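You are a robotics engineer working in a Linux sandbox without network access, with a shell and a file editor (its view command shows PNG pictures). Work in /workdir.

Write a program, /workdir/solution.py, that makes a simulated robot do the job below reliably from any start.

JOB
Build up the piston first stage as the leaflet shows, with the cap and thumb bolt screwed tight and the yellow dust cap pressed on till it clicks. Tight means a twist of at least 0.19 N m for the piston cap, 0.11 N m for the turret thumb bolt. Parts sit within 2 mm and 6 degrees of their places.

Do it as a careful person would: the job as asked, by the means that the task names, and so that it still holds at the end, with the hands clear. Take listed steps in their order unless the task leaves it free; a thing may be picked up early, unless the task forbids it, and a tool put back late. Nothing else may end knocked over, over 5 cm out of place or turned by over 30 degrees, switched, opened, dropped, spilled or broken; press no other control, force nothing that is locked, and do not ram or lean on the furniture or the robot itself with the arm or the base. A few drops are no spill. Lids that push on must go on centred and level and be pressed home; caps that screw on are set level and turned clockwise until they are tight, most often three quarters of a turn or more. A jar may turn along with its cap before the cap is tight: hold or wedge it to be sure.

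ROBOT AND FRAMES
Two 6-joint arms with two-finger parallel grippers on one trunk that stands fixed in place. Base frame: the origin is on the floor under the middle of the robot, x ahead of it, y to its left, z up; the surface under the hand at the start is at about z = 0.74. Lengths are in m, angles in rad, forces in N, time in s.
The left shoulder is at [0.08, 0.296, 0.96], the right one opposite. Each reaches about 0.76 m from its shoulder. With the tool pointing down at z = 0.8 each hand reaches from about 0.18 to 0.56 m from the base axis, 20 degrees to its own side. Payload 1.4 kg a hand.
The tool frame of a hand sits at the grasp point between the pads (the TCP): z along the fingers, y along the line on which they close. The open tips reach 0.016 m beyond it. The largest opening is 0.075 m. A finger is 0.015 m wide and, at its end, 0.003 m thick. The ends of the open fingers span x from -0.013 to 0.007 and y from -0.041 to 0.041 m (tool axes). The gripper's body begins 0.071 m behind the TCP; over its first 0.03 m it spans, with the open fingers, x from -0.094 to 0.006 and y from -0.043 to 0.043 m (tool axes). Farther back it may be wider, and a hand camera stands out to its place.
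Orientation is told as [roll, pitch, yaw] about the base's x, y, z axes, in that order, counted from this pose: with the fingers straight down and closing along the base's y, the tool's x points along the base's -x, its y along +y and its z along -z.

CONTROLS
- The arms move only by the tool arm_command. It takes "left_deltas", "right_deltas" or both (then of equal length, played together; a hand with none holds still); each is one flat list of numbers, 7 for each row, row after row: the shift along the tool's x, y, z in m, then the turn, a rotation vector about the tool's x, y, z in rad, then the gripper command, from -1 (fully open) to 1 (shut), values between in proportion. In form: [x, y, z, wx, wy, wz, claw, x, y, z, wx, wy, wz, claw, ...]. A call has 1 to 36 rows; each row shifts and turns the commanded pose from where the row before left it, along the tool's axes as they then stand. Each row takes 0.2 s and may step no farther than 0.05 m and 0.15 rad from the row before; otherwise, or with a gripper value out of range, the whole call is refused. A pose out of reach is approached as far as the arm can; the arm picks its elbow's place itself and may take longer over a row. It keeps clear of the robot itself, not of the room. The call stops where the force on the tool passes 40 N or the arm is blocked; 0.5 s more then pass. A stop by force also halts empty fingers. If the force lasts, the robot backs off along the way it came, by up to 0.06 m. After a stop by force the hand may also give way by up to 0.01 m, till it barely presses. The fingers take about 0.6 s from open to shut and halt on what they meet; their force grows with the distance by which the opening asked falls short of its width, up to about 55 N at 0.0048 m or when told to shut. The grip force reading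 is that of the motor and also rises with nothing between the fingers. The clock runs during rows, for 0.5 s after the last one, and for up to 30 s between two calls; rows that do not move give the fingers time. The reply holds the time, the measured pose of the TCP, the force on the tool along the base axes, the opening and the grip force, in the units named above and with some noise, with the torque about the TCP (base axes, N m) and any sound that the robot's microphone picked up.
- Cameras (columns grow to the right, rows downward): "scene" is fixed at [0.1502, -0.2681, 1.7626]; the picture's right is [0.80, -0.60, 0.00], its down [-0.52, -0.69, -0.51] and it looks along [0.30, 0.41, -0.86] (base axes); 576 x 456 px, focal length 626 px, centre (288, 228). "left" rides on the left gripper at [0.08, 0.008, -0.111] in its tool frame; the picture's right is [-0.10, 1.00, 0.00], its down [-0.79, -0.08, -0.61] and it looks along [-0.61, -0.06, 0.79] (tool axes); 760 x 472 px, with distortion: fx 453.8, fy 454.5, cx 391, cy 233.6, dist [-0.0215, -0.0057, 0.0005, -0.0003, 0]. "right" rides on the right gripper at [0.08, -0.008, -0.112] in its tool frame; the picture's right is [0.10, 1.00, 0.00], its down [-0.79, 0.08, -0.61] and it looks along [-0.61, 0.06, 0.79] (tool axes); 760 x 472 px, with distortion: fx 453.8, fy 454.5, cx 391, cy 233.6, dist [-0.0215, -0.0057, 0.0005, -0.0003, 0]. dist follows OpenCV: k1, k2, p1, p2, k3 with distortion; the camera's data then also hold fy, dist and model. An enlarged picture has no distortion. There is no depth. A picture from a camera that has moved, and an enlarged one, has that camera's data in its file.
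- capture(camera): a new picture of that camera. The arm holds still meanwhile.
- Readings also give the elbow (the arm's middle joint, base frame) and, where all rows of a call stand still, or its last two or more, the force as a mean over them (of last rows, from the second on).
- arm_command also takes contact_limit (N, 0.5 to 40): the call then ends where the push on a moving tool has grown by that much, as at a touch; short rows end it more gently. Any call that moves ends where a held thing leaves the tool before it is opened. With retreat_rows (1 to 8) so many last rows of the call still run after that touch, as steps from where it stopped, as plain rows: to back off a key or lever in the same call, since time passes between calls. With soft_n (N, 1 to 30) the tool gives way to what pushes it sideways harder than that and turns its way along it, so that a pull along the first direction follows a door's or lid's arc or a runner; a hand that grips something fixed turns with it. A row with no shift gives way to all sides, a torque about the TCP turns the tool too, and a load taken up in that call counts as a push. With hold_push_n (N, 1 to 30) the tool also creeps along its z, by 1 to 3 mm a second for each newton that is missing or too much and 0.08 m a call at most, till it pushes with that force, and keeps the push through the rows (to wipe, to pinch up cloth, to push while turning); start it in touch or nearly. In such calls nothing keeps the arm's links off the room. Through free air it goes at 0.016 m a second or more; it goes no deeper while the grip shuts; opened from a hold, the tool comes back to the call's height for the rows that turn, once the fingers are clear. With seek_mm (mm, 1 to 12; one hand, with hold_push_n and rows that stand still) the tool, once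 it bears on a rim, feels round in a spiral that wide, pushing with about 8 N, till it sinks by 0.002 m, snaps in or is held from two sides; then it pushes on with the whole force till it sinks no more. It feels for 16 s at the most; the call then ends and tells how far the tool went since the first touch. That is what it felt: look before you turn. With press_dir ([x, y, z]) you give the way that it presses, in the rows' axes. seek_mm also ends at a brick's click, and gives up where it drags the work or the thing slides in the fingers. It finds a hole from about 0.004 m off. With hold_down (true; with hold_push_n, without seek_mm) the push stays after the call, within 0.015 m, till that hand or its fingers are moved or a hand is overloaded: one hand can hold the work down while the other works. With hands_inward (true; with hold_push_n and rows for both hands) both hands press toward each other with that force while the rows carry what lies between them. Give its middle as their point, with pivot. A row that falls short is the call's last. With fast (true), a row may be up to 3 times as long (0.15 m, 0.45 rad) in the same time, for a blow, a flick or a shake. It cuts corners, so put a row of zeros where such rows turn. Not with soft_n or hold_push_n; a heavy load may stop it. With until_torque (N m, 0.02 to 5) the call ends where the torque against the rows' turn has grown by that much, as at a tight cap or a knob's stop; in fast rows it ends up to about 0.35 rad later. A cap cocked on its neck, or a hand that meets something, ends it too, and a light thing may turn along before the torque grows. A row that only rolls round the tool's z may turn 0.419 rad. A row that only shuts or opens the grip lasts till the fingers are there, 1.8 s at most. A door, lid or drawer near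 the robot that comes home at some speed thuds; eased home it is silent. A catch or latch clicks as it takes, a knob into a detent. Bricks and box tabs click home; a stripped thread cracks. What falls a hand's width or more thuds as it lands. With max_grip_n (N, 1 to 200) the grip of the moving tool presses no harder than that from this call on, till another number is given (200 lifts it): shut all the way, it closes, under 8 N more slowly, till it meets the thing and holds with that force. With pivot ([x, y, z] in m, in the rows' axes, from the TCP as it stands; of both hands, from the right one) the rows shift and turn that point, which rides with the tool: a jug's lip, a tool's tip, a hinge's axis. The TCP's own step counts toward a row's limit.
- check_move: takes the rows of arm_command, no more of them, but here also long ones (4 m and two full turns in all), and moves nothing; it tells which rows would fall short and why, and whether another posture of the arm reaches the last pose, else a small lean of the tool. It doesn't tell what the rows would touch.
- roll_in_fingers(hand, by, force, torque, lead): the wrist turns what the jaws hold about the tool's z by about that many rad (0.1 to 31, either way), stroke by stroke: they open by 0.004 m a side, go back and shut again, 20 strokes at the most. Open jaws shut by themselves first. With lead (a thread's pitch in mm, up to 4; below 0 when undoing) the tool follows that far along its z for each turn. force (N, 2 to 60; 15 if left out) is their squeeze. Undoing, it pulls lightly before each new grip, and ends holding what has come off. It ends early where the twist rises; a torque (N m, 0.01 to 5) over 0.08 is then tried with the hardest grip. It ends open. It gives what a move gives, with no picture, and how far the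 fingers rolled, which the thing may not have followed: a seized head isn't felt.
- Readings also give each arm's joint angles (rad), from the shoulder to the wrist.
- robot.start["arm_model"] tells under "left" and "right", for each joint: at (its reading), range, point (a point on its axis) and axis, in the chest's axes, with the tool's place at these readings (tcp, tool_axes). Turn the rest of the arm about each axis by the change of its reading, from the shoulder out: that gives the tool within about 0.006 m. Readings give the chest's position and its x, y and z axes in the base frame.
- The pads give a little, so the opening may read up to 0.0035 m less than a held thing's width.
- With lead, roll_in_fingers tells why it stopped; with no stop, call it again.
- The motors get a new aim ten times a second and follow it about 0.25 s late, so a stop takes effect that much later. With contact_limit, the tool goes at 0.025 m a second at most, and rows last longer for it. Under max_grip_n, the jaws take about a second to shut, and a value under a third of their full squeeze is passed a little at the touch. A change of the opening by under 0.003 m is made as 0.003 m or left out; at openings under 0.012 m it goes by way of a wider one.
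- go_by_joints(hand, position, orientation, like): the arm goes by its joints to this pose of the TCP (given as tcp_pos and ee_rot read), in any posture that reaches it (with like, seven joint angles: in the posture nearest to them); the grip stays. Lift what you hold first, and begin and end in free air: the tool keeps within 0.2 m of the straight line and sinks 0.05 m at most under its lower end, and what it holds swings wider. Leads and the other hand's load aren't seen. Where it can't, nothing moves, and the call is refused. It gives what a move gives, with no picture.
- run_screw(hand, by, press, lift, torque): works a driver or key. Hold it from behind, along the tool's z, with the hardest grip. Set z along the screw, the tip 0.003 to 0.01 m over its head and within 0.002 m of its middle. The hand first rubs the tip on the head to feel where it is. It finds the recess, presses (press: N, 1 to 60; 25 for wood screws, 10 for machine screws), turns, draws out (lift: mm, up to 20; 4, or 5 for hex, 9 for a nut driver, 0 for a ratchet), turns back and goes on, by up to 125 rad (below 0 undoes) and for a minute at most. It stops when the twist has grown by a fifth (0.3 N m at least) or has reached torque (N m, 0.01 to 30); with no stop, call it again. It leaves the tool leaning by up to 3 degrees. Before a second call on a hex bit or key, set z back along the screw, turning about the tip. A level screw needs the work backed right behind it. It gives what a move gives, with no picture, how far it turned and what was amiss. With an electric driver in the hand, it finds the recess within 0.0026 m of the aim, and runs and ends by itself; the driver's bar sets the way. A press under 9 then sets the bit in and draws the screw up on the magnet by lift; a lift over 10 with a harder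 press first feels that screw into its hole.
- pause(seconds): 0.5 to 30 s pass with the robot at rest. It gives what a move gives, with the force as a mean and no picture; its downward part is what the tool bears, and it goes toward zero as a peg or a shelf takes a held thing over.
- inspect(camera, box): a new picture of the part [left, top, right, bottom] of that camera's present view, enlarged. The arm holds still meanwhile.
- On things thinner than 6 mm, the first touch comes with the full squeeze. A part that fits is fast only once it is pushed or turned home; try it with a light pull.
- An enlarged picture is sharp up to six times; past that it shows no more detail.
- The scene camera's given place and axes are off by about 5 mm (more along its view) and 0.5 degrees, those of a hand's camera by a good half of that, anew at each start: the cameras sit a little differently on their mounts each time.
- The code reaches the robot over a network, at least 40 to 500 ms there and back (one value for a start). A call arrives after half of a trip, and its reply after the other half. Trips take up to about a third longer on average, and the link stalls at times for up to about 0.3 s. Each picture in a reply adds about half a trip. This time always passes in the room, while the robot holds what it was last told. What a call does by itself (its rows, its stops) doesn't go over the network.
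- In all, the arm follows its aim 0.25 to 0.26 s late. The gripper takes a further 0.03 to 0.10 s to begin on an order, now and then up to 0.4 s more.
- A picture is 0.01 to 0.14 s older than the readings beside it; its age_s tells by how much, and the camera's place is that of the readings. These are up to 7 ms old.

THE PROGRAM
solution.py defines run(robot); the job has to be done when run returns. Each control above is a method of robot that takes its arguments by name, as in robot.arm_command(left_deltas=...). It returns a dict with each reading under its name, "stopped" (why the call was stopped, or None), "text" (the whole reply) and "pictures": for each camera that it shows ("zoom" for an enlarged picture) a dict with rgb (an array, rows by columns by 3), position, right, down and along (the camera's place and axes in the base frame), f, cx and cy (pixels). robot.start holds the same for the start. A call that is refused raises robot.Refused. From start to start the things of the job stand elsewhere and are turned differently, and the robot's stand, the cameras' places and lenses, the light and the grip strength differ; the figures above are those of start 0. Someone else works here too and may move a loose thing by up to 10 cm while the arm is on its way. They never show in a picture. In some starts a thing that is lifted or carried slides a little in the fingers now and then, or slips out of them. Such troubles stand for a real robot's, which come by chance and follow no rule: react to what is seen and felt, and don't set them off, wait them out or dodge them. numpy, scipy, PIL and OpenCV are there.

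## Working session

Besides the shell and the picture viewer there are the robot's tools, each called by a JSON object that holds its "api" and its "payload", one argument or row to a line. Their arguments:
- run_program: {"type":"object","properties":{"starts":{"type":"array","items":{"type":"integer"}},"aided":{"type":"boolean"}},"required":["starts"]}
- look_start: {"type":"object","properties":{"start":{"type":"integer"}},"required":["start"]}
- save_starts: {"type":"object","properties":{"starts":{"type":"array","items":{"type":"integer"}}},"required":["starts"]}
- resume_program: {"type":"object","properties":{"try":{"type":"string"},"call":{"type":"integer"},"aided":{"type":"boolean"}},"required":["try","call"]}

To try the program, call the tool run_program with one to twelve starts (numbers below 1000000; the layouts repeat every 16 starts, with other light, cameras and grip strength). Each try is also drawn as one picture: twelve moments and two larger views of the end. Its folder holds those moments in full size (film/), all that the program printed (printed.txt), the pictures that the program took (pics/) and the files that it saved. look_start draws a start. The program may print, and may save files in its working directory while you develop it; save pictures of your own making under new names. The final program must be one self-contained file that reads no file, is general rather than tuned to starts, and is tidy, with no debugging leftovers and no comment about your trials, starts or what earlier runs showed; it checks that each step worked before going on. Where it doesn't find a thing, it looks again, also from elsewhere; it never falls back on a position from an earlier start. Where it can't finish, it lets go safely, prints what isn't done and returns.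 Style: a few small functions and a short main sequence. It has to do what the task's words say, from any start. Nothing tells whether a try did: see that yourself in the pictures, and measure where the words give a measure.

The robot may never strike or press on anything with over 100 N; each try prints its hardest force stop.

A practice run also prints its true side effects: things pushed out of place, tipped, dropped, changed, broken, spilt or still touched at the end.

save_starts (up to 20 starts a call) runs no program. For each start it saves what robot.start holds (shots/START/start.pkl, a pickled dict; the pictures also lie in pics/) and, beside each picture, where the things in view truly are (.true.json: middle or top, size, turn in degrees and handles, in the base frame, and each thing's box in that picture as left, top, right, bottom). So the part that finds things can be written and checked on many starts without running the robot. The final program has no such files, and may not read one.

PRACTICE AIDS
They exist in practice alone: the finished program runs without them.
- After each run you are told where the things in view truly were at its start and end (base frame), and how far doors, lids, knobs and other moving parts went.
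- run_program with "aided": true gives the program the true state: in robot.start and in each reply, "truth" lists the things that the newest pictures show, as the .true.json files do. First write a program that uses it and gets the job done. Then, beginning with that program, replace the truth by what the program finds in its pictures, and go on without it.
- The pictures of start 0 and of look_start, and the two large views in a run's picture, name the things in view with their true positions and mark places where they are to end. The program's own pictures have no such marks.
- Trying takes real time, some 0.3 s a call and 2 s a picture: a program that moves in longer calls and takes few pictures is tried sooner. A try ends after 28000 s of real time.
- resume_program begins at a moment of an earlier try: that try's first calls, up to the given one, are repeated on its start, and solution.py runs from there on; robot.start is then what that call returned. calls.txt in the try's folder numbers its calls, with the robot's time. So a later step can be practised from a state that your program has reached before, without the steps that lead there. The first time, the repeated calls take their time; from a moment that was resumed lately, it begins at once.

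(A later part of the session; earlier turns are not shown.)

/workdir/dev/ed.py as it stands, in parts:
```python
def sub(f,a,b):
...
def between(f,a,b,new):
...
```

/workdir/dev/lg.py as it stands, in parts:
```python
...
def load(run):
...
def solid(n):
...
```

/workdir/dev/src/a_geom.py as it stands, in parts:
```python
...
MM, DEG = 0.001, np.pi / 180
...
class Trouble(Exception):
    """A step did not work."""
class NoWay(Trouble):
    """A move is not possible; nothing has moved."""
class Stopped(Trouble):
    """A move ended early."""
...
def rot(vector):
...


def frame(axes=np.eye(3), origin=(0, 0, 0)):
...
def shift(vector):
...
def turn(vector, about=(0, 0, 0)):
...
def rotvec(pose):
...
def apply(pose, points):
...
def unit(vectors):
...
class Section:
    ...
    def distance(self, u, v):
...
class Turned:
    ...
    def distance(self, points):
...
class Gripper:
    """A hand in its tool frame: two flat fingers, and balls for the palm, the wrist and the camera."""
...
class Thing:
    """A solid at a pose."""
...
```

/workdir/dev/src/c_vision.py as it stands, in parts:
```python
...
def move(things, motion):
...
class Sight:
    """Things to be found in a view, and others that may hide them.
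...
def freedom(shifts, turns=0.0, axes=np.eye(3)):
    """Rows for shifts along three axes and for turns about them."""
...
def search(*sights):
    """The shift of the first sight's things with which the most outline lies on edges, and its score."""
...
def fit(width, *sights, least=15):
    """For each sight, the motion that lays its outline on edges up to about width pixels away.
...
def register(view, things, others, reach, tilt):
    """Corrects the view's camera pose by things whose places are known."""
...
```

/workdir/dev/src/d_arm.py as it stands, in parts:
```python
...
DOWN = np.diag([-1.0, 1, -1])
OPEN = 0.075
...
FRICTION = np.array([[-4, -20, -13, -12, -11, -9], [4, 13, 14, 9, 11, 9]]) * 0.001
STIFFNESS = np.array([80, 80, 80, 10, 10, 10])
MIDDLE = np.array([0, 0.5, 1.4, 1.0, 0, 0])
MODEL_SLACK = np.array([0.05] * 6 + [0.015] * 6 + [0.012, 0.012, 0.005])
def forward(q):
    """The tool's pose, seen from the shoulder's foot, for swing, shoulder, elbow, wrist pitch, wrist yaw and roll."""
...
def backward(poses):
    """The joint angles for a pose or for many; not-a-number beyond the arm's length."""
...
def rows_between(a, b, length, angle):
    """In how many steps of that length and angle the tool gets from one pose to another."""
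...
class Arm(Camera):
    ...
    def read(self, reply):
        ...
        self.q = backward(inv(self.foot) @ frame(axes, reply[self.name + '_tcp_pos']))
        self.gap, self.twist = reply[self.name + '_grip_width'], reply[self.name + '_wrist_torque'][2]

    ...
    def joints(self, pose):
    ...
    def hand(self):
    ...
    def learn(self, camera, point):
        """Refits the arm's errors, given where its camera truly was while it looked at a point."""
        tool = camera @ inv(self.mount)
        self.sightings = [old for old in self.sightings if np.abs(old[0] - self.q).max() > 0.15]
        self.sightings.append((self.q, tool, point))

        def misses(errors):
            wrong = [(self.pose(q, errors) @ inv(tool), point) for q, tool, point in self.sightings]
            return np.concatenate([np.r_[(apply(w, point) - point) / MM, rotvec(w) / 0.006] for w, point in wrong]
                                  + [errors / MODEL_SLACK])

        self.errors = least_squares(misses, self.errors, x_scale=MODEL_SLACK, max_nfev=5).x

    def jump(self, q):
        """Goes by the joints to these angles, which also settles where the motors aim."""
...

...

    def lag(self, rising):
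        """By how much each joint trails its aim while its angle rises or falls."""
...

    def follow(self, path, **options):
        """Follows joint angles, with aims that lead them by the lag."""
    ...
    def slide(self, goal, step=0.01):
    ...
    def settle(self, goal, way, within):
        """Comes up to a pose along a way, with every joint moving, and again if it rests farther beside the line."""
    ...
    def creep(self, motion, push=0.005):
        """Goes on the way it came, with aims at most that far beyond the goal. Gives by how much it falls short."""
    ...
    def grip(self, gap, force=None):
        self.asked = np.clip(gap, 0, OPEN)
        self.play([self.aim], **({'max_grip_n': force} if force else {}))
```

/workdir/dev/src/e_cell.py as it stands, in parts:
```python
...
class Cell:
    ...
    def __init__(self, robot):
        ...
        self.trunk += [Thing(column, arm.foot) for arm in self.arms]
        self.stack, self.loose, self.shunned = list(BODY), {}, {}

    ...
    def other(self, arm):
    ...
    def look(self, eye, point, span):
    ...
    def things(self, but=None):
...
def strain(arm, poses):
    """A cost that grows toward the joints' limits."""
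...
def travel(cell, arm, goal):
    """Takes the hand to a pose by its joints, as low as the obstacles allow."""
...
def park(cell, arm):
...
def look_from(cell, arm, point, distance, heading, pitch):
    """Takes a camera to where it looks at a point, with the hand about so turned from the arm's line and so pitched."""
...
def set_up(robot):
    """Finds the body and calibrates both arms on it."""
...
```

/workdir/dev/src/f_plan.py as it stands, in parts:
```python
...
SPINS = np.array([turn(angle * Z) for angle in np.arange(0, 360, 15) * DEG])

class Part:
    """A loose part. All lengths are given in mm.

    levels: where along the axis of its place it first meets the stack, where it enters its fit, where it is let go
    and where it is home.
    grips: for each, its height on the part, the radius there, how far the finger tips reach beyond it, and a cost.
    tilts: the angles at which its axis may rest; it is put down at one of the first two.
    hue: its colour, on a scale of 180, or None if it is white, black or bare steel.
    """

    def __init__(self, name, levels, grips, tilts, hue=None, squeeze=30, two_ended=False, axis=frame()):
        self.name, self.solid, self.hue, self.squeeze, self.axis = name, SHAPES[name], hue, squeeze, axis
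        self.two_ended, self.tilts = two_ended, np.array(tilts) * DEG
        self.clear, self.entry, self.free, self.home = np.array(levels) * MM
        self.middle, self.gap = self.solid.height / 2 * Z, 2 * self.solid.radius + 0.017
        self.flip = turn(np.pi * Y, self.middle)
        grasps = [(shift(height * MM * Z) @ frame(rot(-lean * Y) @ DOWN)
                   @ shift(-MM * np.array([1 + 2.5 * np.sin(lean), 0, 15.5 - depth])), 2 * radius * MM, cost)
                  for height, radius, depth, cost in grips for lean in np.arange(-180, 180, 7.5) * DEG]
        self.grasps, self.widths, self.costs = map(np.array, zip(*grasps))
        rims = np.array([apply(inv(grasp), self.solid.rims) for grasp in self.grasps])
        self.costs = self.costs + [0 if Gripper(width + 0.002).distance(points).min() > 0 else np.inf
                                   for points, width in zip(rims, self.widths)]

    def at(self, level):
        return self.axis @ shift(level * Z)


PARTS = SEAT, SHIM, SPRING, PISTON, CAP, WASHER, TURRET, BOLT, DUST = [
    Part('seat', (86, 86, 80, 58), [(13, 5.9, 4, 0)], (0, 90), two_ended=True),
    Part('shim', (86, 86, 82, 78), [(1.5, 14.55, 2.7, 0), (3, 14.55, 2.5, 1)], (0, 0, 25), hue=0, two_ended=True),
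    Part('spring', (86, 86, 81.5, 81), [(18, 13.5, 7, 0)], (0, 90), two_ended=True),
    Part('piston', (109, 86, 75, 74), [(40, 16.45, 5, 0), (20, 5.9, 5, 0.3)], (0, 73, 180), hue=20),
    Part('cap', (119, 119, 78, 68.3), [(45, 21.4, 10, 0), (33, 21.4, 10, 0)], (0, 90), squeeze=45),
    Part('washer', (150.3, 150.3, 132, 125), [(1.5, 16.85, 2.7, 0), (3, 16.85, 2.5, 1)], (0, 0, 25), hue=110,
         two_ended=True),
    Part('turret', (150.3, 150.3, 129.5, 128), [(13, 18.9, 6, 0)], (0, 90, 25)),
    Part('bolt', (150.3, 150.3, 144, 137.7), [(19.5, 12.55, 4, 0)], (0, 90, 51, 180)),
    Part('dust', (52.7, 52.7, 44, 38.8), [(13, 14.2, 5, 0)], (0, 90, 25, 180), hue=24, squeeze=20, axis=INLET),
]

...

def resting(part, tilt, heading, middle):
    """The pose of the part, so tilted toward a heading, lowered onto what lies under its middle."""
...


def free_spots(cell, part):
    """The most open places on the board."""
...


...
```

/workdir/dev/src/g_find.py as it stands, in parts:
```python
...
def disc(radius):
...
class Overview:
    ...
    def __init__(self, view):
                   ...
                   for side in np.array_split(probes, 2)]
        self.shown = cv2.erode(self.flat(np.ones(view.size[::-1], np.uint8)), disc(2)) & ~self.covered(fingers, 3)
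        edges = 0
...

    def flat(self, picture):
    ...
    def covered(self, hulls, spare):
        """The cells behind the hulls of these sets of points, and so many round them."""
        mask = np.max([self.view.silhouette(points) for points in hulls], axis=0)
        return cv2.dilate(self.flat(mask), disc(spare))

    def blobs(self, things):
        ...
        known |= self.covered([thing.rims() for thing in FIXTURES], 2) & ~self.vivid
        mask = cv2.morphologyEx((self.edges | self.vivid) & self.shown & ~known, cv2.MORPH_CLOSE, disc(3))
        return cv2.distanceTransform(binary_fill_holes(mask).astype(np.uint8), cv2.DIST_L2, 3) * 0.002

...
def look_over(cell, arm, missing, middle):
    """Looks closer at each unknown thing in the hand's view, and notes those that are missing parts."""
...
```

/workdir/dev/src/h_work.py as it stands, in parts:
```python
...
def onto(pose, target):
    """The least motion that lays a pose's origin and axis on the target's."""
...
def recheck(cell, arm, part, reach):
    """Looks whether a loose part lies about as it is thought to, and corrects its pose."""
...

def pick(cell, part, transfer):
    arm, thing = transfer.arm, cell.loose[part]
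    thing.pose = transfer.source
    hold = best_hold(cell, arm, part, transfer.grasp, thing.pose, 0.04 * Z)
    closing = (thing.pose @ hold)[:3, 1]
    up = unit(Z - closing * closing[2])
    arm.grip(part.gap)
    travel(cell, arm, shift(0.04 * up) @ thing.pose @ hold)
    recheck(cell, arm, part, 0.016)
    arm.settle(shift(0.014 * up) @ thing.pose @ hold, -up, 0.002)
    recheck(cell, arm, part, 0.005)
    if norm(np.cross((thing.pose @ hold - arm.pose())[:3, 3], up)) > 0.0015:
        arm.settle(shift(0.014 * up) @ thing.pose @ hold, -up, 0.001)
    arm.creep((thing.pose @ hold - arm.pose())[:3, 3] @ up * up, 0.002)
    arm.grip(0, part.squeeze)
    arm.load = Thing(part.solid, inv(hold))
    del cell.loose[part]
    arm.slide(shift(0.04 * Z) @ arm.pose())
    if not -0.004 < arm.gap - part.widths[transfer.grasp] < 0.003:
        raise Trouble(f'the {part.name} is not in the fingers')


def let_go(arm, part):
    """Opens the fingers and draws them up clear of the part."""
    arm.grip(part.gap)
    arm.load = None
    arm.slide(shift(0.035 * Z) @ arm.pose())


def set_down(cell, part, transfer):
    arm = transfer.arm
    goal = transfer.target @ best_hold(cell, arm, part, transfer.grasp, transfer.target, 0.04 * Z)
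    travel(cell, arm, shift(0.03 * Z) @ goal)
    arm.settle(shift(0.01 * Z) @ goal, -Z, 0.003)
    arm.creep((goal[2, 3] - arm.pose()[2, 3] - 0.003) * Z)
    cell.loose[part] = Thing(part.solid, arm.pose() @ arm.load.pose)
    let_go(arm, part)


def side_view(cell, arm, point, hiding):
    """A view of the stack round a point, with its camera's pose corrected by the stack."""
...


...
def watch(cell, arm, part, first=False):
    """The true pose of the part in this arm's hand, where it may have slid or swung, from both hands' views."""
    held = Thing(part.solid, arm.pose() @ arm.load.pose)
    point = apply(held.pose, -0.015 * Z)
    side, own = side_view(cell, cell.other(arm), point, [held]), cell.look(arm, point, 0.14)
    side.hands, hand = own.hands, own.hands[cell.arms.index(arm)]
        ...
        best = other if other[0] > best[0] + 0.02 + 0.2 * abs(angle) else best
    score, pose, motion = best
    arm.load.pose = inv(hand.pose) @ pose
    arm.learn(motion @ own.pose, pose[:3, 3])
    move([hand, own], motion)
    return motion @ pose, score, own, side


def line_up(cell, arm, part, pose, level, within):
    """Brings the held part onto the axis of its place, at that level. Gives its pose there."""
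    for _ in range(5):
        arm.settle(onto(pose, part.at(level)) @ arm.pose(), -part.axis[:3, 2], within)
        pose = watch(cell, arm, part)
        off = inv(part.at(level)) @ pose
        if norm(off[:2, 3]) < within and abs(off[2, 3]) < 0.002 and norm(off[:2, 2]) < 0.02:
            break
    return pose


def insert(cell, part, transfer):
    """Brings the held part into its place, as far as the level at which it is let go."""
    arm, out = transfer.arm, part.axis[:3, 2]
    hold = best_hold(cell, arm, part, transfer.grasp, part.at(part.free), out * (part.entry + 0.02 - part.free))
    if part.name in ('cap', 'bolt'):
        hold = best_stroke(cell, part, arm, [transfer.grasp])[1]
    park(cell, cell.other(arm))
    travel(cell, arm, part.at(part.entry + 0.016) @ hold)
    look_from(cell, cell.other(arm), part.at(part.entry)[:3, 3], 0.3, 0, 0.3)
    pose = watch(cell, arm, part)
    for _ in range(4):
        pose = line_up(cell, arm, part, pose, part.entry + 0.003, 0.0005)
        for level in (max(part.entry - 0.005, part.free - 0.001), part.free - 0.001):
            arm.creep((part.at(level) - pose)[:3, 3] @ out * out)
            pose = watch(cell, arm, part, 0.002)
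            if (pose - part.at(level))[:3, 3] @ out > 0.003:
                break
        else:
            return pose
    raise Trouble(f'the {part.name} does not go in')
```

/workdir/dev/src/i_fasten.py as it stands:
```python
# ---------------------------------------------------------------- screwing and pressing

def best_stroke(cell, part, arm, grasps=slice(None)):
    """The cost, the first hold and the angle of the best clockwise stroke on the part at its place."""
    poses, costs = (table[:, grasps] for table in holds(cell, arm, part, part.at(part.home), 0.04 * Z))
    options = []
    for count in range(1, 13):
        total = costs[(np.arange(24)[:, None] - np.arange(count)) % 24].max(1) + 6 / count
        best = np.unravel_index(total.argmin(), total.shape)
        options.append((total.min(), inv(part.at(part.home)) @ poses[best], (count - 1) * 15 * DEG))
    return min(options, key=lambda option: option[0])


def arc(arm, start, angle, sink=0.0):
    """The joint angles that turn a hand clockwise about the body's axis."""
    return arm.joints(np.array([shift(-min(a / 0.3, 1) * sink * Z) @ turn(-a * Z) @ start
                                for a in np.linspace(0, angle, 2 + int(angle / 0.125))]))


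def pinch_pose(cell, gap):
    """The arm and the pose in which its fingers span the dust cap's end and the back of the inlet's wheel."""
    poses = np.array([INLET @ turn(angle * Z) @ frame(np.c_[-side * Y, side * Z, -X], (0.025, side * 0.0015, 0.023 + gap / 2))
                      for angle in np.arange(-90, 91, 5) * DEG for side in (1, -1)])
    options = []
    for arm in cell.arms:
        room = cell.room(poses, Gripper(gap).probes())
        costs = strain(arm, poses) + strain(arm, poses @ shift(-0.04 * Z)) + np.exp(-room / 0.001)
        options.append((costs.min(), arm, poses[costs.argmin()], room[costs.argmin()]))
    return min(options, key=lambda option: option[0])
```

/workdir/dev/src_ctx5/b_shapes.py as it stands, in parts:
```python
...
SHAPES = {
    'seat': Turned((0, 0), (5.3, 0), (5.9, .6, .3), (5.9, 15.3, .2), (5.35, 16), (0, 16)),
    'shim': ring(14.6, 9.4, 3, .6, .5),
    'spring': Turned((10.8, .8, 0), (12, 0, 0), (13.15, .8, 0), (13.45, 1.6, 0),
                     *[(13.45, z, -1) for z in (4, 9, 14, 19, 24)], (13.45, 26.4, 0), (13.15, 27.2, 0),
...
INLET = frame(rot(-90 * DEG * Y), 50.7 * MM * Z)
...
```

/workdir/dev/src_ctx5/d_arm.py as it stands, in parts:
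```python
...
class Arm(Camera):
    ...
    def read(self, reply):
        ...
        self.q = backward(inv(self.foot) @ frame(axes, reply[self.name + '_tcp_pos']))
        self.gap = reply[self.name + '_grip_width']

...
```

```bash
cd /workdir; cp -r dev/src dev/src_ctx6; cat > /tmp/ed1.py <<'E'
exec(open('/workdir/dev/ed.py').read())
# ---- arm
between('d_arm.py','    def jump(self, q):','    def lag(self, rising):','''    def order(self, control, **arguments):
        try:
            reply = control(**arguments)
        except self.robot.Refused as refusal:
            raise NoWay(f'the {self.name} arm refused: {refusal}') from refusal
        self.read(reply)
        return reply

    def jump(self, q):
        """Goes by the joints to these angles, which also settles where the motors aim."""
        pose = self.foot @ forward(q)
        angles = Rotation.from_matrix(pose[:3, :3] @ DOWN).as_euler('xyz')
        self.order(self.robot.go_by_joints, hand=self.name, position=pose[:3, 3].tolist(), orientation=angles.tolist())
        self.aim = q

    def play(self, aims, **options):
        """Sends the motors through these aims, a row each at the least. Returns the last reply."""
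        rows, commands = [], [forward(self.aim)]
        for start, end in zip([self.aim, *aims], aims):
            poses = [forward(q) for q in np.linspace(start, end, 5)]
            count = 1 + int(4 * max(rows_between(a, b, 0.045, 0.14) for a, b in zip(poses, poses[1:])))
            for aim in np.linspace(start, end, count + 1)[1:]:
                step = inv(commands[-1]) @ forward(aim)
                rows.append(np.round([*step[:3, 3], *rotvec(step), 1 - 2 * self.asked / OPEN], 4))
                commands.append(commands[-1] @ frame(rot(rows[-1][3:6]), rows[-1][:3]))
        for first in range(0, len(rows), 36):
            deltas = {self.name + '_deltas': np.ravel(rows[first:first + 36]).tolist()}
            reply = self.order(self.robot.arm_command, **deltas, **options)
            self.aim = self.q if reply['stopped'] else backward(commands[min(first + 36, len(rows))])
            if reply['stopped']:
                raise Stopped(reply['stopped'])
            if 'out of reach' in reply['text']:
                self.jump(self.q)
                raise Stopped(f'the {self.name} arm fell short')
        return reply

''')
sub('d_arm.py',"        self.play([self.aim], **({'max_grip_n': force} if force else {}))\n","        return self.play([self.aim], **({'max_grip_n': force} if force else {}))\n\n\n")
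sub('d_arm.py',"""        self.sightings = [old for old in self.sightings if np.abs(old[0] - self.q).max() > 0.15]
        self.sightings.append((self.q, tool, point))

        def misses(errors):
            wrong = [(self.pose(q, errors) @ inv(tool), point) for q, tool, point in self.sightings]
            return np.concatenate([np.r_[(apply(w, point) - point) / MM, rotvec(w) / 0.006] for w, point in wrong]
                                  + [errors / MODEL_SLACK])
""","""        self.sightings = [old for old in self.sightings if np.abs(old[0] - self.q).max() > 0.15]
        self.sightings.append((self.q, tool, point))

        def misses(errors):
            wrong = [(self.pose(q, errors) @ inv(tool), point) for q, tool, point in self.sightings]
            rows = [np.r_[(apply(w, point) - point) / MM, rotvec(w) / 0.006] for w, point in wrong]
            return np.concatenate([*rows, 2 * rows[-1], errors / MODEL_SLACK])
""")
sub('d_arm.py',"self.gap, self.twist = reply[self.name + '_grip_width'], reply[self.name + '_wrist_torque'][2]","self.gap = reply[self.name + '_grip_width']")
sub('d_arm.py',"STIFFNESS = np.array([80, 80, 80, 10, 10, 10])\n","")
sub('e_cell.py',"self.stack, self.loose, self.shunned = list(BODY), {}, {}","self.stack, self.loose = list(BODY), {}")
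# ---- plan
between('f_plan.py','class Part:','def resting(','''class Part:
    """A loose part. All lengths are given in mm.

    levels: where along the axis of its place it first meets the stack, where it enters its fit, where it is let go,
    the highest at which it then counts as in place, and where it is home.
    grips: for each, its height on the part, the radius there, how far the finger tips reach beyond it, and a cost.
    tilts: the angles at which its axis may rest; it is put down at one of the first two.
    hue: its colour, on a scale of 180, or None if it is white, black or bare steel.
    """

    def __init__(self, name, levels, grips, tilts, hue=None, squeeze=30, two_ended=False, axis=frame()):
        self.name, self.solid, self.hue, self.squeeze, self.axis = name, SHAPES[name], hue, squeeze, axis
        self.two_ended, self.tilts = two_ended, np.array(tilts) * DEG
        self.clear, self.entry, self.free, self.rest, self.home = np.array(levels) * MM
        self.middle, self.gap, self.out = self.solid.height / 2 * Z, 2 * self.solid.radius + 0.017, axis[:3, 2]
        self.flip = turn(np.pi * Y, self.middle)
        grasps = [(shift(height * MM * Z) @ frame(rot(-lean * Y) @ DOWN)
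                   @ shift(-MM * np.array([1 + 2.5 * np.sin(lean), 0, 15.5 - depth])), 2 * radius * MM, cost)
                  for height, radius, depth, cost in grips for lean in np.arange(-180, 180, 7.5) * DEG]
        grasps = [(grasp, width, cost) for grasp, width, cost in grasps
                  if Gripper(width + 0.002).distance(apply(inv(grasp), self.solid.rims)).min() > 0]
        self.grasps, self.widths, self.costs = map(np.array, zip(*grasps))

    def at(self, level):
        return self.axis @ shift(level * Z)

    def level(self, pose):
        return (pose - self.axis)[:3, 3] @ self.out


PARTS = SEAT, SHIM, SPRING, PISTON, CAP, WASHER, TURRET, BOLT, DUST = [
    Part('seat', (86, 86, 80, 73, 58), [(13, 5.9, 4, 0)], (0, 90), two_ended=True),
    Part('shim', (86, 86, 82, 80, 78), [(1.5, 14.55, 2.7, 0), (3, 14.55, 2.5, 1)], (0, 0, 25), hue=0, two_ended=True),
    Part('spring', (86, 86, 81.5, 83, 81), [(18, 13.5, 7, 0)], (0, 90), two_ended=True),
    Part('piston', (109, 86, 75, 76, 74), [(40, 16.45, 5, 0), (20, 5.9, 5, 0.3)], (0, 73, 180), hue=20),
    Part('cap', (119, 119, 76, 75, 68.3), [(45, 21.4, 10, 0), (33, 21.4, 10, 0)], (0, 90), squeeze=45),
    Part('washer', (150.3, 150.3, 132, 127.3, 125.3), [(1.5, 16.85, 2.7, 0), (3, 16.85, 2.5, 1)], (0, 0, 25), hue=110,
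         two_ended=True),
    Part('turret', (150.3, 150.3, 129.5, 130.3, 128.3), [(13, 18.9, 6, 0)], (0, 90, 25)),
    Part('bolt', (150.3, 150.3, 144, 145.5, 137.7), [(19.5, 12.55, 4, 0)], (0, 90, 51, 180)),
    Part('dust', (52.7, 52.7, 42, 45, 38.8), [(13, 14.2, 5, 0)], (0, 90, 25, 180), hue=24, squeeze=20, axis=INLET),
]


def holds(cell, arm, part, grasps, pose, away=0.04 * Z):
    """For each spin about the axis of the part at a pose, and each of these grasps: the hand's pose and a cost."""
    poses = pose @ SPINS[:, None] @ grasps
    costs = strain(arm, poses) + strain(arm, shift(away) @ poses) + 0.6 * (1 + poses[..., 2, 2])
    probes = Gripper(part.gap).probes()
    costs[(poses[..., 2, :3] @ probes[:, :3].T + poses[..., 2, 3:] - probes[:, 3]).min(-1) < -0.012] = np.inf
    left = np.isfinite(costs)
    room = cell.room(poses[left], probes, but=cell.loose.get(part))
    costs[left] += np.where(room > -0.0005, np.exp(-room / 0.003), np.inf)
    return poses, costs


def best_hold(cell, arm, part, grasp, pose, away=0.04 * Z):
    """The hand's pose, seen from the part, with the spin that suits this pose of the part best."""
    poses, costs = holds(cell, arm, part, grasp, pose, away)
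    if np.isinf(costs.min()):
        raise NoWay(f'the {arm.name} hand has no room with the {part.name}')
    return inv(pose) @ poses[costs.argmin(), 0]


''')
between('f_plan.py','def free_spots(',None,'''def rests(cell, part):
    """The ways in which the part can be put down on the most open spots of the board."""
    grid = np.mgrid[-0.125:0.07:0.01, -0.24:0.241:0.01, 0.002:0.003].reshape(3, -1).T
    room = np.min([np.minimum(thing.distance(grid), thing.distance(grid + 0.04 * Z))
                   for thing in cell.things(but=cell.loose.get(part))] + [inland(grid) + 0.01], axis=0)
    spots = []
    while room.max() > part.solid.size / 2 + 0.004 and len(spots) < 5:
        spots.append(grid[room.argmax()])
        room[norm(grid - spots[-1], axis=1) < 0.1] = 0
    return [(tilt, heading, spot) for spot in spots for tilt in set(part.tilts[:2])
            for heading in np.arange(0, 360 if tilt else 1, 45) * DEG]


def inland(points):
    """How far within the board's edge points are."""
    return np.minimum(points - BOARD.solid.low, BOARD.solid.high - points)[..., :2].min(-1)


@dataclass
class Transfer:
    """One arm takes the part by a grasp and brings it to a pose on the board, or to its place if that is None."""
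    cost: float
    arm: Arm
    grasp: int
    source: np.ndarray
    target: np.ndarray


def plan(cell, part, shunned, direct):
    """The first transfer of the cheapest way to the part's place, with up to two rests on the board.

    shunned holds an extra cost for each arm and grasp.
    """
    def table(pose, *away):
        return np.array([holds(cell, arm, part, part.grasps, pose, *away)[1].min(0) + part.costs for arm in cell.arms])

    def best(costs, target):
        end, arm, grasp = np.unravel_index(costs.argmin(), costs.shape)
        return Transfer(costs.min(), cell.arms[arm], grasp, ends[end], target)

    pose = cell.loose[part].pose
    ends = [pose, pose @ part.flip][:1 + part.two_ended]
    start = np.array([table(end) + 0.1 * (end[2, 2] < -0.5) for end in ends]) + shunned
    goal = table(part.at(part.free), part.out * (part.clear + 0.02 - part.free))
    options = [best(start + goal + (0 if direct else np.inf), None)]
    if options[0].cost > 1.5:
        stops = rests(cell, part)
        tables = np.array([table(resting(part, *stop)) for stop in stops]) + 0.6
        last = (tables + goal).min((1, 2))
        onward = np.minimum(last, ((tables[:, None] + tables).min((2, 3)) + last).min(1))
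        for (tilt, heading, spot), costs, rest in zip(stops, tables, onward):
            options.append(best(start + costs + rest, resting(part, tilt, heading, spot)))
            if tilt and pose[2, 2] < -0.5:
                early = resting(part, tilt + 22 * DEG, heading, spot)
                options.append(best(start + table(early) + rest + 1.5, early))
    choice = min(options, key=lambda option: option.cost)
    if np.isinf(choice.cost):
        del cell.loose[part]
        raise Trouble(f'no way to take hold of the {part.name}')
    return choice


''')
# ---- find
sub('g_find.py',"self.shown = cv2.erode(self.flat(np.ones(view.size[::-1], np.uint8)), disc(2)) & ~self.covered(fingers, 3)",
 "self.shown = (cv2.erode(self.flat(np.ones(view.size[::-1], np.uint8)), disc(2)) > 0) & ~self.covered(fingers, 3)")
sub('g_find.py',"return cv2.dilate(self.flat(mask), disc(spare))","return cv2.dilate(self.flat(mask), disc(spare)) > 0")
sub('g_find.py',"""        mask = cv2.morphologyEx((self.edges | self.vivid) & self.shown & ~known, cv2.MORPH_CLOSE, disc(3))
        return cv2.distanceTransform(binary_fill_holes(mask).astype(np.uint8), cv2.DIST_L2, 3) * 0.002""",
"""        mask = cv2.morphologyEx(np.uint8((self.edges | self.vivid) & self.shown & ~known), cv2.MORPH_CLOSE, disc(3))
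        return cv2.distanceTransform(np.uint8(binary_fill_holes(mask)), cv2.DIST_L2, 3) * 0.002""")
s=open('/workdir/dev/src/g_find.py').read().rstrip('\n')+'''


def survey(cell, parts):
    """Looks over the board and the table round it, from one station after another, till these parts are found."""
    missing = list(parts)
    for x, y, heading in ((-0.06, 0.2, 0), (-0.06, -0.17, 0), (0.04, -0.11, -0.7), (0.04, 0.11, -0.7), (-0.13, 0.06, -0.5),
                          (-0.06, 0.33, 0.3), (-0.06, -0.3, 0.3), (-0.13, -0.06, -0.5), (0.07, 0.03, -1), (0.07, -0.03, -1)):
        arm, middle = cell.arms[y < 0], np.array([x, y, 0])
        if missing:
            with suppress(NoWay):
                park(cell, cell.other(arm))
                look_from(cell, arm, middle, 0.33, heading * arm.side, 0.15)
                look_over(cell, arm, missing, middle)


'''
open('/workdir/dev/src/g_find.py','w').write(s)
# ---- work
between('h_work.py','def pick(cell','def side_view(','''def pick(cell, part, transfer):
    arm, thing = transfer.arm, cell.loose[part]
    thing.pose = transfer.source
    hold = best_hold(cell, arm, part, part.grasps[transfer.grasp], thing.pose)
    closing = (thing.pose @ hold)[:3, 1]
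    up = unit(Z - closing * closing[2])
    park(cell, cell.other(arm))
    arm.grip(part.gap)
    travel(cell, arm, shift(0.04 * up) @ thing.pose @ hold)
    recheck(cell, arm, part, 0.016)
    arm.settle(shift(0.014 * up) @ thing.pose @ hold, -up, 0.002)
    recheck(cell, arm, part, 0.005)
    if norm(np.cross((thing.pose @ hold - arm.pose())[:3, 3], up)) > 0.0015:
        arm.settle(shift(0.014 * up) @ thing.pose @ hold, -up, 0.001)
    arm.creep((thing.pose @ hold - arm.pose())[:3, 3] @ up * up, 0.002)
    arm.grip(0, part.squeeze)
    if not -0.004 < arm.gap - part.widths[transfer.grasp] < 0.003:
        let_go(arm, part, up)
        raise Trouble(f'the fingers missed the {part.name}')
    arm.load = Thing(part.solid, inv(hold))
    del cell.loose[part]
    arm.slide(shift(0.04 * Z) @ arm.pose())


def check_held(arm, part):
    if arm.gap < part.widths.min() - 0.005:
        raise Trouble(f'the {part.name} has slipped out')


def let_go(arm, part, way):
    """Opens the fingers and draws them back clear of the part."""
    arm.grip(part.gap)
    arm.load = None
    with suppress(NoWay):
        arm.slide(shift(0.035 * way) @ arm.pose())


def set_down(cell, arm, part, target):
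    goal = target @ best_hold(cell, arm, part, inv(arm.load.pose), target)
    travel(cell, arm, shift(0.03 * Z) @ goal)
    arm.settle(shift(0.01 * Z) @ goal, -Z, 0.003)
    check_held(arm, part)
    arm.creep((goal[2, 3] - arm.pose()[2, 3] - 0.002) * Z)
    cell.loose[part] = Thing(part.solid, shift((goal - arm.pose())[2, 3] * Z) @ arm.pose() @ arm.load.pose)
    let_go(arm, part, Z)


def put_away(cell, arm, part):
    """Frees a hand after a mishap: what it still holds goes back on the board."""
    if arm.gap < 0.005:
        return let_go(arm, part, Z)
    off = inv(part.axis) @ arm.pose() @ arm.load.pose
    if norm(off[:2, 3]) < 0.03:
        with suppress(NoWay):
            arm.slide(shift(max(part.clear + 0.015 - off[2, 3], 0) * part.out) @ arm.pose())
    targets = [resting(part, *stop) for stop in rests(cell, part)]
    costs = [holds(cell, arm, part, inv(arm.load.pose), target)[1].min() for target in targets]
    set_down(cell, arm, part, targets[np.argmin(costs)])


''')
sub('h_work.py',"""    held = Thing(part.solid, arm.pose() @ arm.load.pose)
    point = apply(held.pose, -0.015 * Z)
""","""    check_held(arm, part)
    held = Thing(part.solid, arm.pose() @ arm.load.pose)
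    point = apply(held.pose, -0.015 * Z)
""")
between('h_work.py','    score, pose, motion = best',None,'''    score, pose, motion = best
    if score < 0.25:
        raise Trouble(f'the {part.name} is not seen in the fingers')
    arm.load.pose = inv(hand.pose) @ pose
    arm.learn(motion @ own.pose, pose[:3, 3])
    return motion @ pose


def line_up(cell, arm, part, pose):
    """Brings the held part onto the axis of its place, just before its fit. Gives its pose there."""
    goal = part.at(part.entry + 0.003)
    for slack in (1, 1, 1.2, 1.5, 2):
        arm.settle(onto(pose, goal) @ arm.pose(), -part.out, 0.0006)
        pose = watch(cell, arm, part)
        off = inv(goal) @ pose
        if norm(off[:2, 3]) < 0.0008 * slack and abs(off[2, 3]) < 0.0025 and norm(off[:2, 2]) < 0.025 * slack:
            break
    return pose


def push_in(cell, arm, part, pose):
    """Moves the held part into its fit, first a little way. Gives its pose where it ends."""
    for level in sorted({max(part.entry - 0.006, part.free - 0.001), part.free - 0.001}, reverse=True):
        arm.creep((level - part.level(pose)) * part.out)
        pose = watch(cell, arm, part)
        if part.level(pose) > level + 0.004:
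            break
    return pose


def insert(cell, arm, part):
    """Brings the held part into its place, as far as the level at which it is let go."""
    over = part.clear + 0.014
    hold = best_hold(cell, arm, part, inv(arm.load.pose), part.at(part.free), (over - part.free) * part.out)
    travel(cell, arm, part.at(over) @ hold)
    look_from(cell, cell.other(arm), part.at(part.clear)[:3, 3], 0.3, 0, 0.3)
    pose = watch(cell, arm, part, first=True)
    for _ in range(5):
        pose = push_in(cell, arm, part, line_up(cell, arm, part, pose))
        if part.level(pose) < min(part.free + 0.003, part.entry - 0.0015):
            return let_go(arm, part, part.out)
        arm.slide(shift((part.entry + 0.006 - part.level(pose)) * part.out) @ arm.pose(), 0.004)
        pose = watch(cell, arm, part)
    raise Trouble(f'the {part.name} does not go in')


def seen_at_place(cell, arm, part):
    """The part as this arm's camera sees it on the axis of its place, or None."""
    thing, reach = Thing(part.solid, part.at((part.home + part.entry) / 2)), (part.entry - part.home) / 2 + 0.002
    view = side_view(cell, arm, part.at(part.free)[:3, 3], [thing])
    move([thing], search(Sight(view, [thing], cell.stack, freedom([0, 0, reach], 0, part.axis)))[0])
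    (motion,), (score,) = fit(4, Sight(view, [thing], cell.stack, freedom([0.0003, 0.0003, 0.002], 0.01, part.axis)))
    return Thing(part.solid, motion @ thing.pose) if score > 0.3 else None


def is_in_place(cell, part):
    """Whether the part is seen down in its place. If it is seen stuck higher up, it is noted as loose there."""
    for arm in cell.arms:
        with suppress(Trouble):
            if thing := seen_at_place(cell, arm, part):
                if part.level(thing.pose) < part.rest:
                    cell.loose.pop(part, None)
                    cell.stack.append(Thing(part.solid, part.at(part.level(thing.pose) if part in (CAP, BOLT, DUST) else part.home)))
                    return True
                cell.loose[part] = thing
    return False


''')
open('/workdir/dev/src/i_fasten.py','w').write('''# ---------------------------------------------------------------- screwing and pressing

def sight(cell, arm, point):
    """Corrects an arm's errors by its own view of the stack."""
    view = cell.look(arm, point, 0.15)
    if register(view, cell.stack, [], 0.008, 0.015) > 0.3:
        arm.learn(view.pose, point)


def best_stroke(cell, arm, part):
    """The cost, the first hold and the angle of the best clockwise stroke on the part at its place."""
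    pose = part.at(part.home + 0.002)
    poses, costs = holds(cell, arm, part, part.grasps, pose)
    options = []
    for count in range(3, 13):
        total = costs[(np.arange(24)[:, None] - np.arange(count)) % 24].max(1) + 6 / count
        best = np.unravel_index(total.argmin(), total.shape)
        options.append((total.min(), inv(part.at(part.home)) @ poses[best], (count - 1) * 15 * DEG))
    return min(options, key=lambda option: option[0])


def arc(arm, start, angles):
    """The joint angles that turn a hand clockwise about the body's axis, bearing down a little."""
    return arm.joints(np.array([shift(-min(angle / 0.3, 1) * MM * Z) @ turn(-angle * Z) @ start for angle in angles]))


def stroke(arm, part, start, angles, squeeze, torque):
    """Takes hold of the part, turns it through these angles, lets go and turns back. Gives why it ended early."""
    reason = ''
    arm.grip(0, squeeze)
    try:
        arm.follow(arc(arm, start, angles), until_torque=torque)
    except Stopped as stop:
        reason = str(stop)
    arm.grip(part.gap - 0.005)
    turned = -rotvec(arm.pose() @ inv(start))[2]
    arm.follow([*arc(arm, start, np.linspace(turned, 0, 2 + int(abs(turned) / 0.125))[1:]), arm.joints(start)])
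    return turned, reason


def screw(cell, part, tight, squeeze):
    """Turns the part down, stroke by stroke, till a slow stroke twice meets more than that torque."""
    thing = cell.stack[-1]
    _, hold, angle, arm = min(((*best_stroke(cell, arm, part), arm) for arm in cell.arms), key=lambda option: option[0])
    park(cell, cell.other(arm))
    arm.grip(part.gap - 0.005)
    travel(cell, arm, shift(0.035 * Z) @ thing.pose @ hold)
    sight(cell, arm, thing.pose[:3, 3])
    arm.slide(thing.pose @ hold)
    sight(cell, arm, thing.pose[:3, 3])
    arm.settle(thing.pose @ hold, -Z, 0.0015)
    level, slow, firm = part.level(thing.pose), False, 0
    for _ in range(60):
        if slow:
            turned, reason = stroke(arm, part, thing.pose @ hold, np.arange(0, min(angle, 0.6), 0.02), squeeze + 17, tight + 0.14)
            firm = firm + 1 if 'torque' in reason else 0
        else:
            turned, reason = stroke(arm, part, thing.pose @ hold, np.linspace(0, angle, 2 + int(angle / 0.125)), squeeze, tight + 0.07)
        level -= turned / (2 * np.pi) * MM
        thing.pose = part.at(max(level, part.home))
        slow = bool(reason) or (not slow and level < part.home - MM)
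        if firm == 2:
            break
    let_go(arm, part, Z)
    cell.stack.pop()
    if not is_in_place(cell, part) or firm < 2 or part.level(cell.stack[-1].pose) > part.home + 0.0015:
        raise Trouble(f'the {part.name} is not screwed home')
    cell.stack[-1].pose = part.at(part.home)


def pinch_pose(cell, gap):
    """The arm and the pose in which its fingers span the dust cap's end and the back of the inlet's wheel."""
    poses = np.array([INLET @ turn(angle * Z) @ frame(np.c_[-side * Y, side * Z, -X], (0.025, side * 0.0015, 0.023 + gap / 2))
                      for angle in np.arange(-90, 91, 5) * DEG for side in (1, -1)])
    crowding = np.exp(-cell.room(poses, Gripper(gap).probes()) / 0.001)
    costs = np.array([strain(arm, poses) + strain(arm, poses @ shift(-0.04 * Z)) + crowding for arm in cell.arms])
    arm, best = np.unravel_index(costs.argmin(), costs.shape)
    return cell.arms[arm], poses[best]


def press(cell, part):
    """Squeezes the dust cap onto the inlet with one hand, till it clicks."""
    gap, point = 0.045, part.at(0.02)[:3, 3]
    arm, goal = pinch_pose(cell, gap)
    way = goal[:3, 2]
    park(cell, cell.other(arm))
    arm.grip(gap)
    travel(cell, arm, shift(-0.04 * way) @ goal)
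    sight(cell, arm, point)
    for _ in range(4):
        arm.settle(shift(-0.011 * way) @ goal, way, 0.0006)
        sight(cell, arm, point)
        if abs((goal - arm.pose())[:3, 3] @ part.out) < 0.0007:
            break
    arm.creep((goal - arm.pose())[:3, 3] @ way * way, 0.002)
    clicked = 'snap' in arm.grip(0, 200)['text'] or 0.03 < arm.gap < 0.0337
    arm.grip(gap)
    arm.slide(shift(-0.04 * way) @ arm.pose())
    if not clicked:
        raise Trouble(f'the {part.name} cap has not clicked')


''')
open('/workdir/dev/src/j_main.py','w').write('''# ---------------------------------------------------------------- the job

def carry(cell, part, shunned, direct=True):
    """Makes one transfer of a part, after finding it if need be. Gives whether it is in its place then."""
    for arm in cell.arms:
        if arm.load:
            put_away(cell, arm, part)
    if part not in cell.loose:
        survey(cell, [part])
    if part not in cell.loose:
        return is_in_place(cell, part)
    transfer = plan(cell, part, shunned, direct)
    shunned[cell.arms.index(transfer.arm), max(transfer.grasp - 1, 0):transfer.grasp + 2] += 0.2
    pick(cell, part, transfer)
    if transfer.target is not None:
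        set_down(cell, transfer.arm, part, transfer.target)
        return False
    insert(cell, transfer.arm, part)
    return is_in_place(cell, part)


def persist(step, tries, aim):
    """Repeats a step till it gives True."""
    for _ in range(tries):
        try:
            if step():
                return
        except Trouble as trouble:
            print(f'trying again: {trouble}')
    raise Trouble(f'could not {aim}')


def secure(cell, part):
    """Takes a round part that lies near the board's edge to an open spot, before it can roll off."""
    def is_safe():
        thing = cell.loose.get(part)
        return thing and (abs(thing.pose[2, 2]) > 0.9 or inland(apply(thing.pose, part.middle)) > 0.033)

    shunned = np.zeros((2, len(part.grasps)))
    persist(lambda: is_safe() or carry(cell, part, shunned, direct=False), 8, f'secure the {part.name}')


def mount(cell, part):
    shunned = np.zeros((2, len(part.grasps)))
    persist(lambda: carry(cell, part, shunned), 12, f'put the {part.name} in its place')
    if part is CAP:
        screw(cell, part, tight=0.19, squeeze=26)
    elif part is BOLT:
        screw(cell, part, tight=0.11, squeeze=18)
    elif part is DUST:
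        persist(lambda: press(cell, part) or True, 3, 'press the dust cap home')


def run(robot):
    left, cell = list(PARTS), None
    try:
        cell = set_up(robot)
        survey(cell, PARTS)
        secure(cell, CAP)
        while left:
            mount(cell, left[0])
            left.pop(0)
    except Trouble as trouble:
        print(f'{trouble}; not done: {", ".join(part.name for part in left)}')
    for arm in cell.arms if cell else ():
        with suppress(Trouble):
            if arm.load:
                put_away(cell, arm, left[0])
            park(cell, arm)
''')
E
python3 /tmp/ed1.py && python3 -c "
import sys;sys.path.insert(0,'dev')
from lib import *
print([len(p.grasps) for p in PARTS])"; cat dev/draw.py; cat dev/t12.py
```

```text
[48, 96, 48, 73, 96, 96, 48, 48, 48]
def draw(view, groups, others=(), scale=1, gamma=0.75):
    im = cv2.resize((255*(view.rgb/255.)**gamma).astype(np.uint8), None, fx=scale, fy=scale, interpolation=cv2.INTER_CUBIC)
    allt=[t for g in groups for t in g]
    for g in groups:
        rows = view.outline(g, [t for t in allt if t not in g]+list(others))
        if len(rows)<2: continue
        uv, n = view.normals(rows[:,:3], rows[:,3:6]); _, ok = view.nearest_edges(uv, n, 1.2)
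        for (u, v), o in zip((uv + .5) * scale - .5, ok):
            cv2.circle(im, (int(u * 16), int(v * 16)), 14, (0, 255, 0) if o > .25 else (255, 0, 255), -1, cv2.LINE_AA, 4)
    return im
def upright(view, im): return np.ascontiguousarray(im[::-1, ::-1]) if view.pose[2,1]>0 else im
def crop(v,g,others=(),W=420,H=380,text=''):
    rows=v.outline(g,others)
    uv=v.pixels(rows[:,:3]) if len(rows)>2 else v.pixels(g[0].pose[:3,3]+np.eye(3)*.02)
    c=(uv.min(0)+uv.max(0))/2;k=min(W/(np.ptp(uv[:,0])+30),H/(np.ptp(uv[:,1])+30),3)
    im=upright(v,cv2.getRectSubPix(draw(v,[g],others,k),(W,H),tuple(map(float,c*k))))
    return label(im,text)
def label(im,text):
    for c,t in(((0,0,0),3),((255,255,0),1)): cv2.putText(im,text,(4,16),0,.5,c,t,cv2.LINE_AA)
    return im
def sheet(ims,cols,name='/workdir/m.png',size=None):
    ims=list(ims);size=size or ims[0].shape[1::-1]
    ims=[cv2.resize(i,size,interpolation=cv2.INTER_AREA) for i in ims]
    while len(ims)%cols: ims.append(ims[0]*0)
    cv2.imwrite(name,np.vstack([np.hstack(ims[i:i+cols]) for i in range(0,len(ims),cols)])[...,::-1])
def rectify(v,origin,u,w,ru,rw,k=8,gamma=.7):
    """picture on the plane origin + a*u + b*w, a in ru, b in rw (mm), with a 5 mm grid"""
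    a=np.arange(ru[0],ru[1],1/k);b=np.arange(rw[1],rw[0],-1/k)
    P=np.array(origin)+MM*(a[None,:,None]*np.array(u)+b[:,None,None]*np.array(w))
    im=cv2.remap((255*(v.rgb/255.)**gamma).astype(np.uint8),v.pixels(P).astype(np.float32),None,cv2.INTER_CUBIC)
    for x in range(ru[0]//5*5,ru[1],5):
        for y in range(rw[0]//5*5,rw[1],5):
            p=(int(round((x-ru[0])*k)),int(round((rw[1]-y)*k)));cv2.drawMarker(im,p,(255,0,0),0,7 if x%10==0 and y%10==0 else 3)
            if y==rw[0]//5*5+5 and x%10==0: cv2.putText(im,str(x),(p[0]-10,p[1]+18),0,.45,(255,0,0))
            if x==ru[0]//5*5+5 and y%10==0: cv2.putText(im,str(y),(p[0]-34,p[1]+4),0,.45,(255,0,0))
    return im
# offline replay of watch on run logs (old-format fits)
from lg import *
import re
P={p.name:p for p in PARTS}
class A:
    def __init__(s,name,pose,mount): s.name,s.p,s.mount=name,pose,mount;s.q=np.zeros(6);s.fix=frame()
    def pose(s): return s.fix@s.p
    def learn(s,cam,pt): s.fix=cam@inv(s.cam0)
class C:
    def other(s,a): return s.arms[a is s.arms[0]]
    def look(s,eye,point,span):
        v=view(s.L,s.recs[eye.name]);eye.cam0=v.pose;v.pose=eye.fix@v.pose
        for a,h in zip(s.arms,v.hands): h.pose=a.pose()
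        return v
def look_from(*a): raise Trouble('no move')
import lib; lib.look_from=look_from
def pairs(L):
    V=L['views']
    for a,b in zip(V,V[1:]):
        if b['n']==a['n']+1 and a['eye']!=b['eye'] and 'scene' not in (a['eye'],b['eye']) and a['fits'] and b['fits'] and a['fits'][-1]['score']==b['fits'][-1]['score'] and a['span']==.14: yield a,b
def replay(run,names=None,pics=None):
    L=load(run);last=None;out=[]
    for a,b in pairs(L):
        name,old=a['fits'][-1]['things'][0]
        if names and name not in names: continue
        c=C();c.L=L;c.recs={a['eye']:a,b['eye']:b};c.arms=[A(n,h[1],None) for n,h in zip(('left','right'),a['hands'])]
        c.stack=things(a['fits'][0]['things']);arm=c.arms[a['eye']=='right']
        for t in c.stack[3:]:
            n=[k for k,s in SHAPES.items() if s is t.solid][0]
            if n in TRUE: t.pose=P[n].at(TRUE[n]*MM)
        first=last is None or last[0]!=name or a['n']-last[2]>16
        if first: ld=inv(arm.p)@a['fits'][0]['others'][0][1]
        else: ld=last[1];arm.fix=last[3]
        arm.load=Thing(SHAPES[name],ld);t=time.time()
        try: pose,sc,own,side=watch(c,arm,P[name],first)
        except Trouble as e: print(run,a['n'],name,e);continue
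        last=(name,arm.load.pose,a['n'],arm.fix);o=inv(P[name].axis)@pose;oo=inv(P[name].axis)@old
        hand=pose@inv(arm.load.pose)
        print(run[-2:],a['n'],name,'xyz',o[:3,3]*1000,'tilt',o[:2,2]/DEG,'load',arm.load.pose[:3,3]*1000,'%.1f %.1f'%(np.arctan2(-arm.load.pose[0,2],-arm.load.pose[2,2])/DEG,arm.load.pose[1,2]/DEG),'herr',(apply(hand@inv(arm.p),pose[:3,3])-pose[:3,3])*1000,'sc','%.2f'%sc,'old',(oo-o)[:3,3]*1000,'%.1fs'%(time.time()-t))
        held=Thing(SHAPES[name],pose);out.append((a['n'],name,own,side,held,c.stack,sc))
    return out
TRUE=dict(seat=58,shim=78,spring=81,piston=74,cap=68.3,washer=125,turret=128)
if __name__=='__main__':
    for r in sys.argv[1].split(','): replay('017_start'+r,sys.argv[2].split(',') if len(sys.argv)>2 else None)
```

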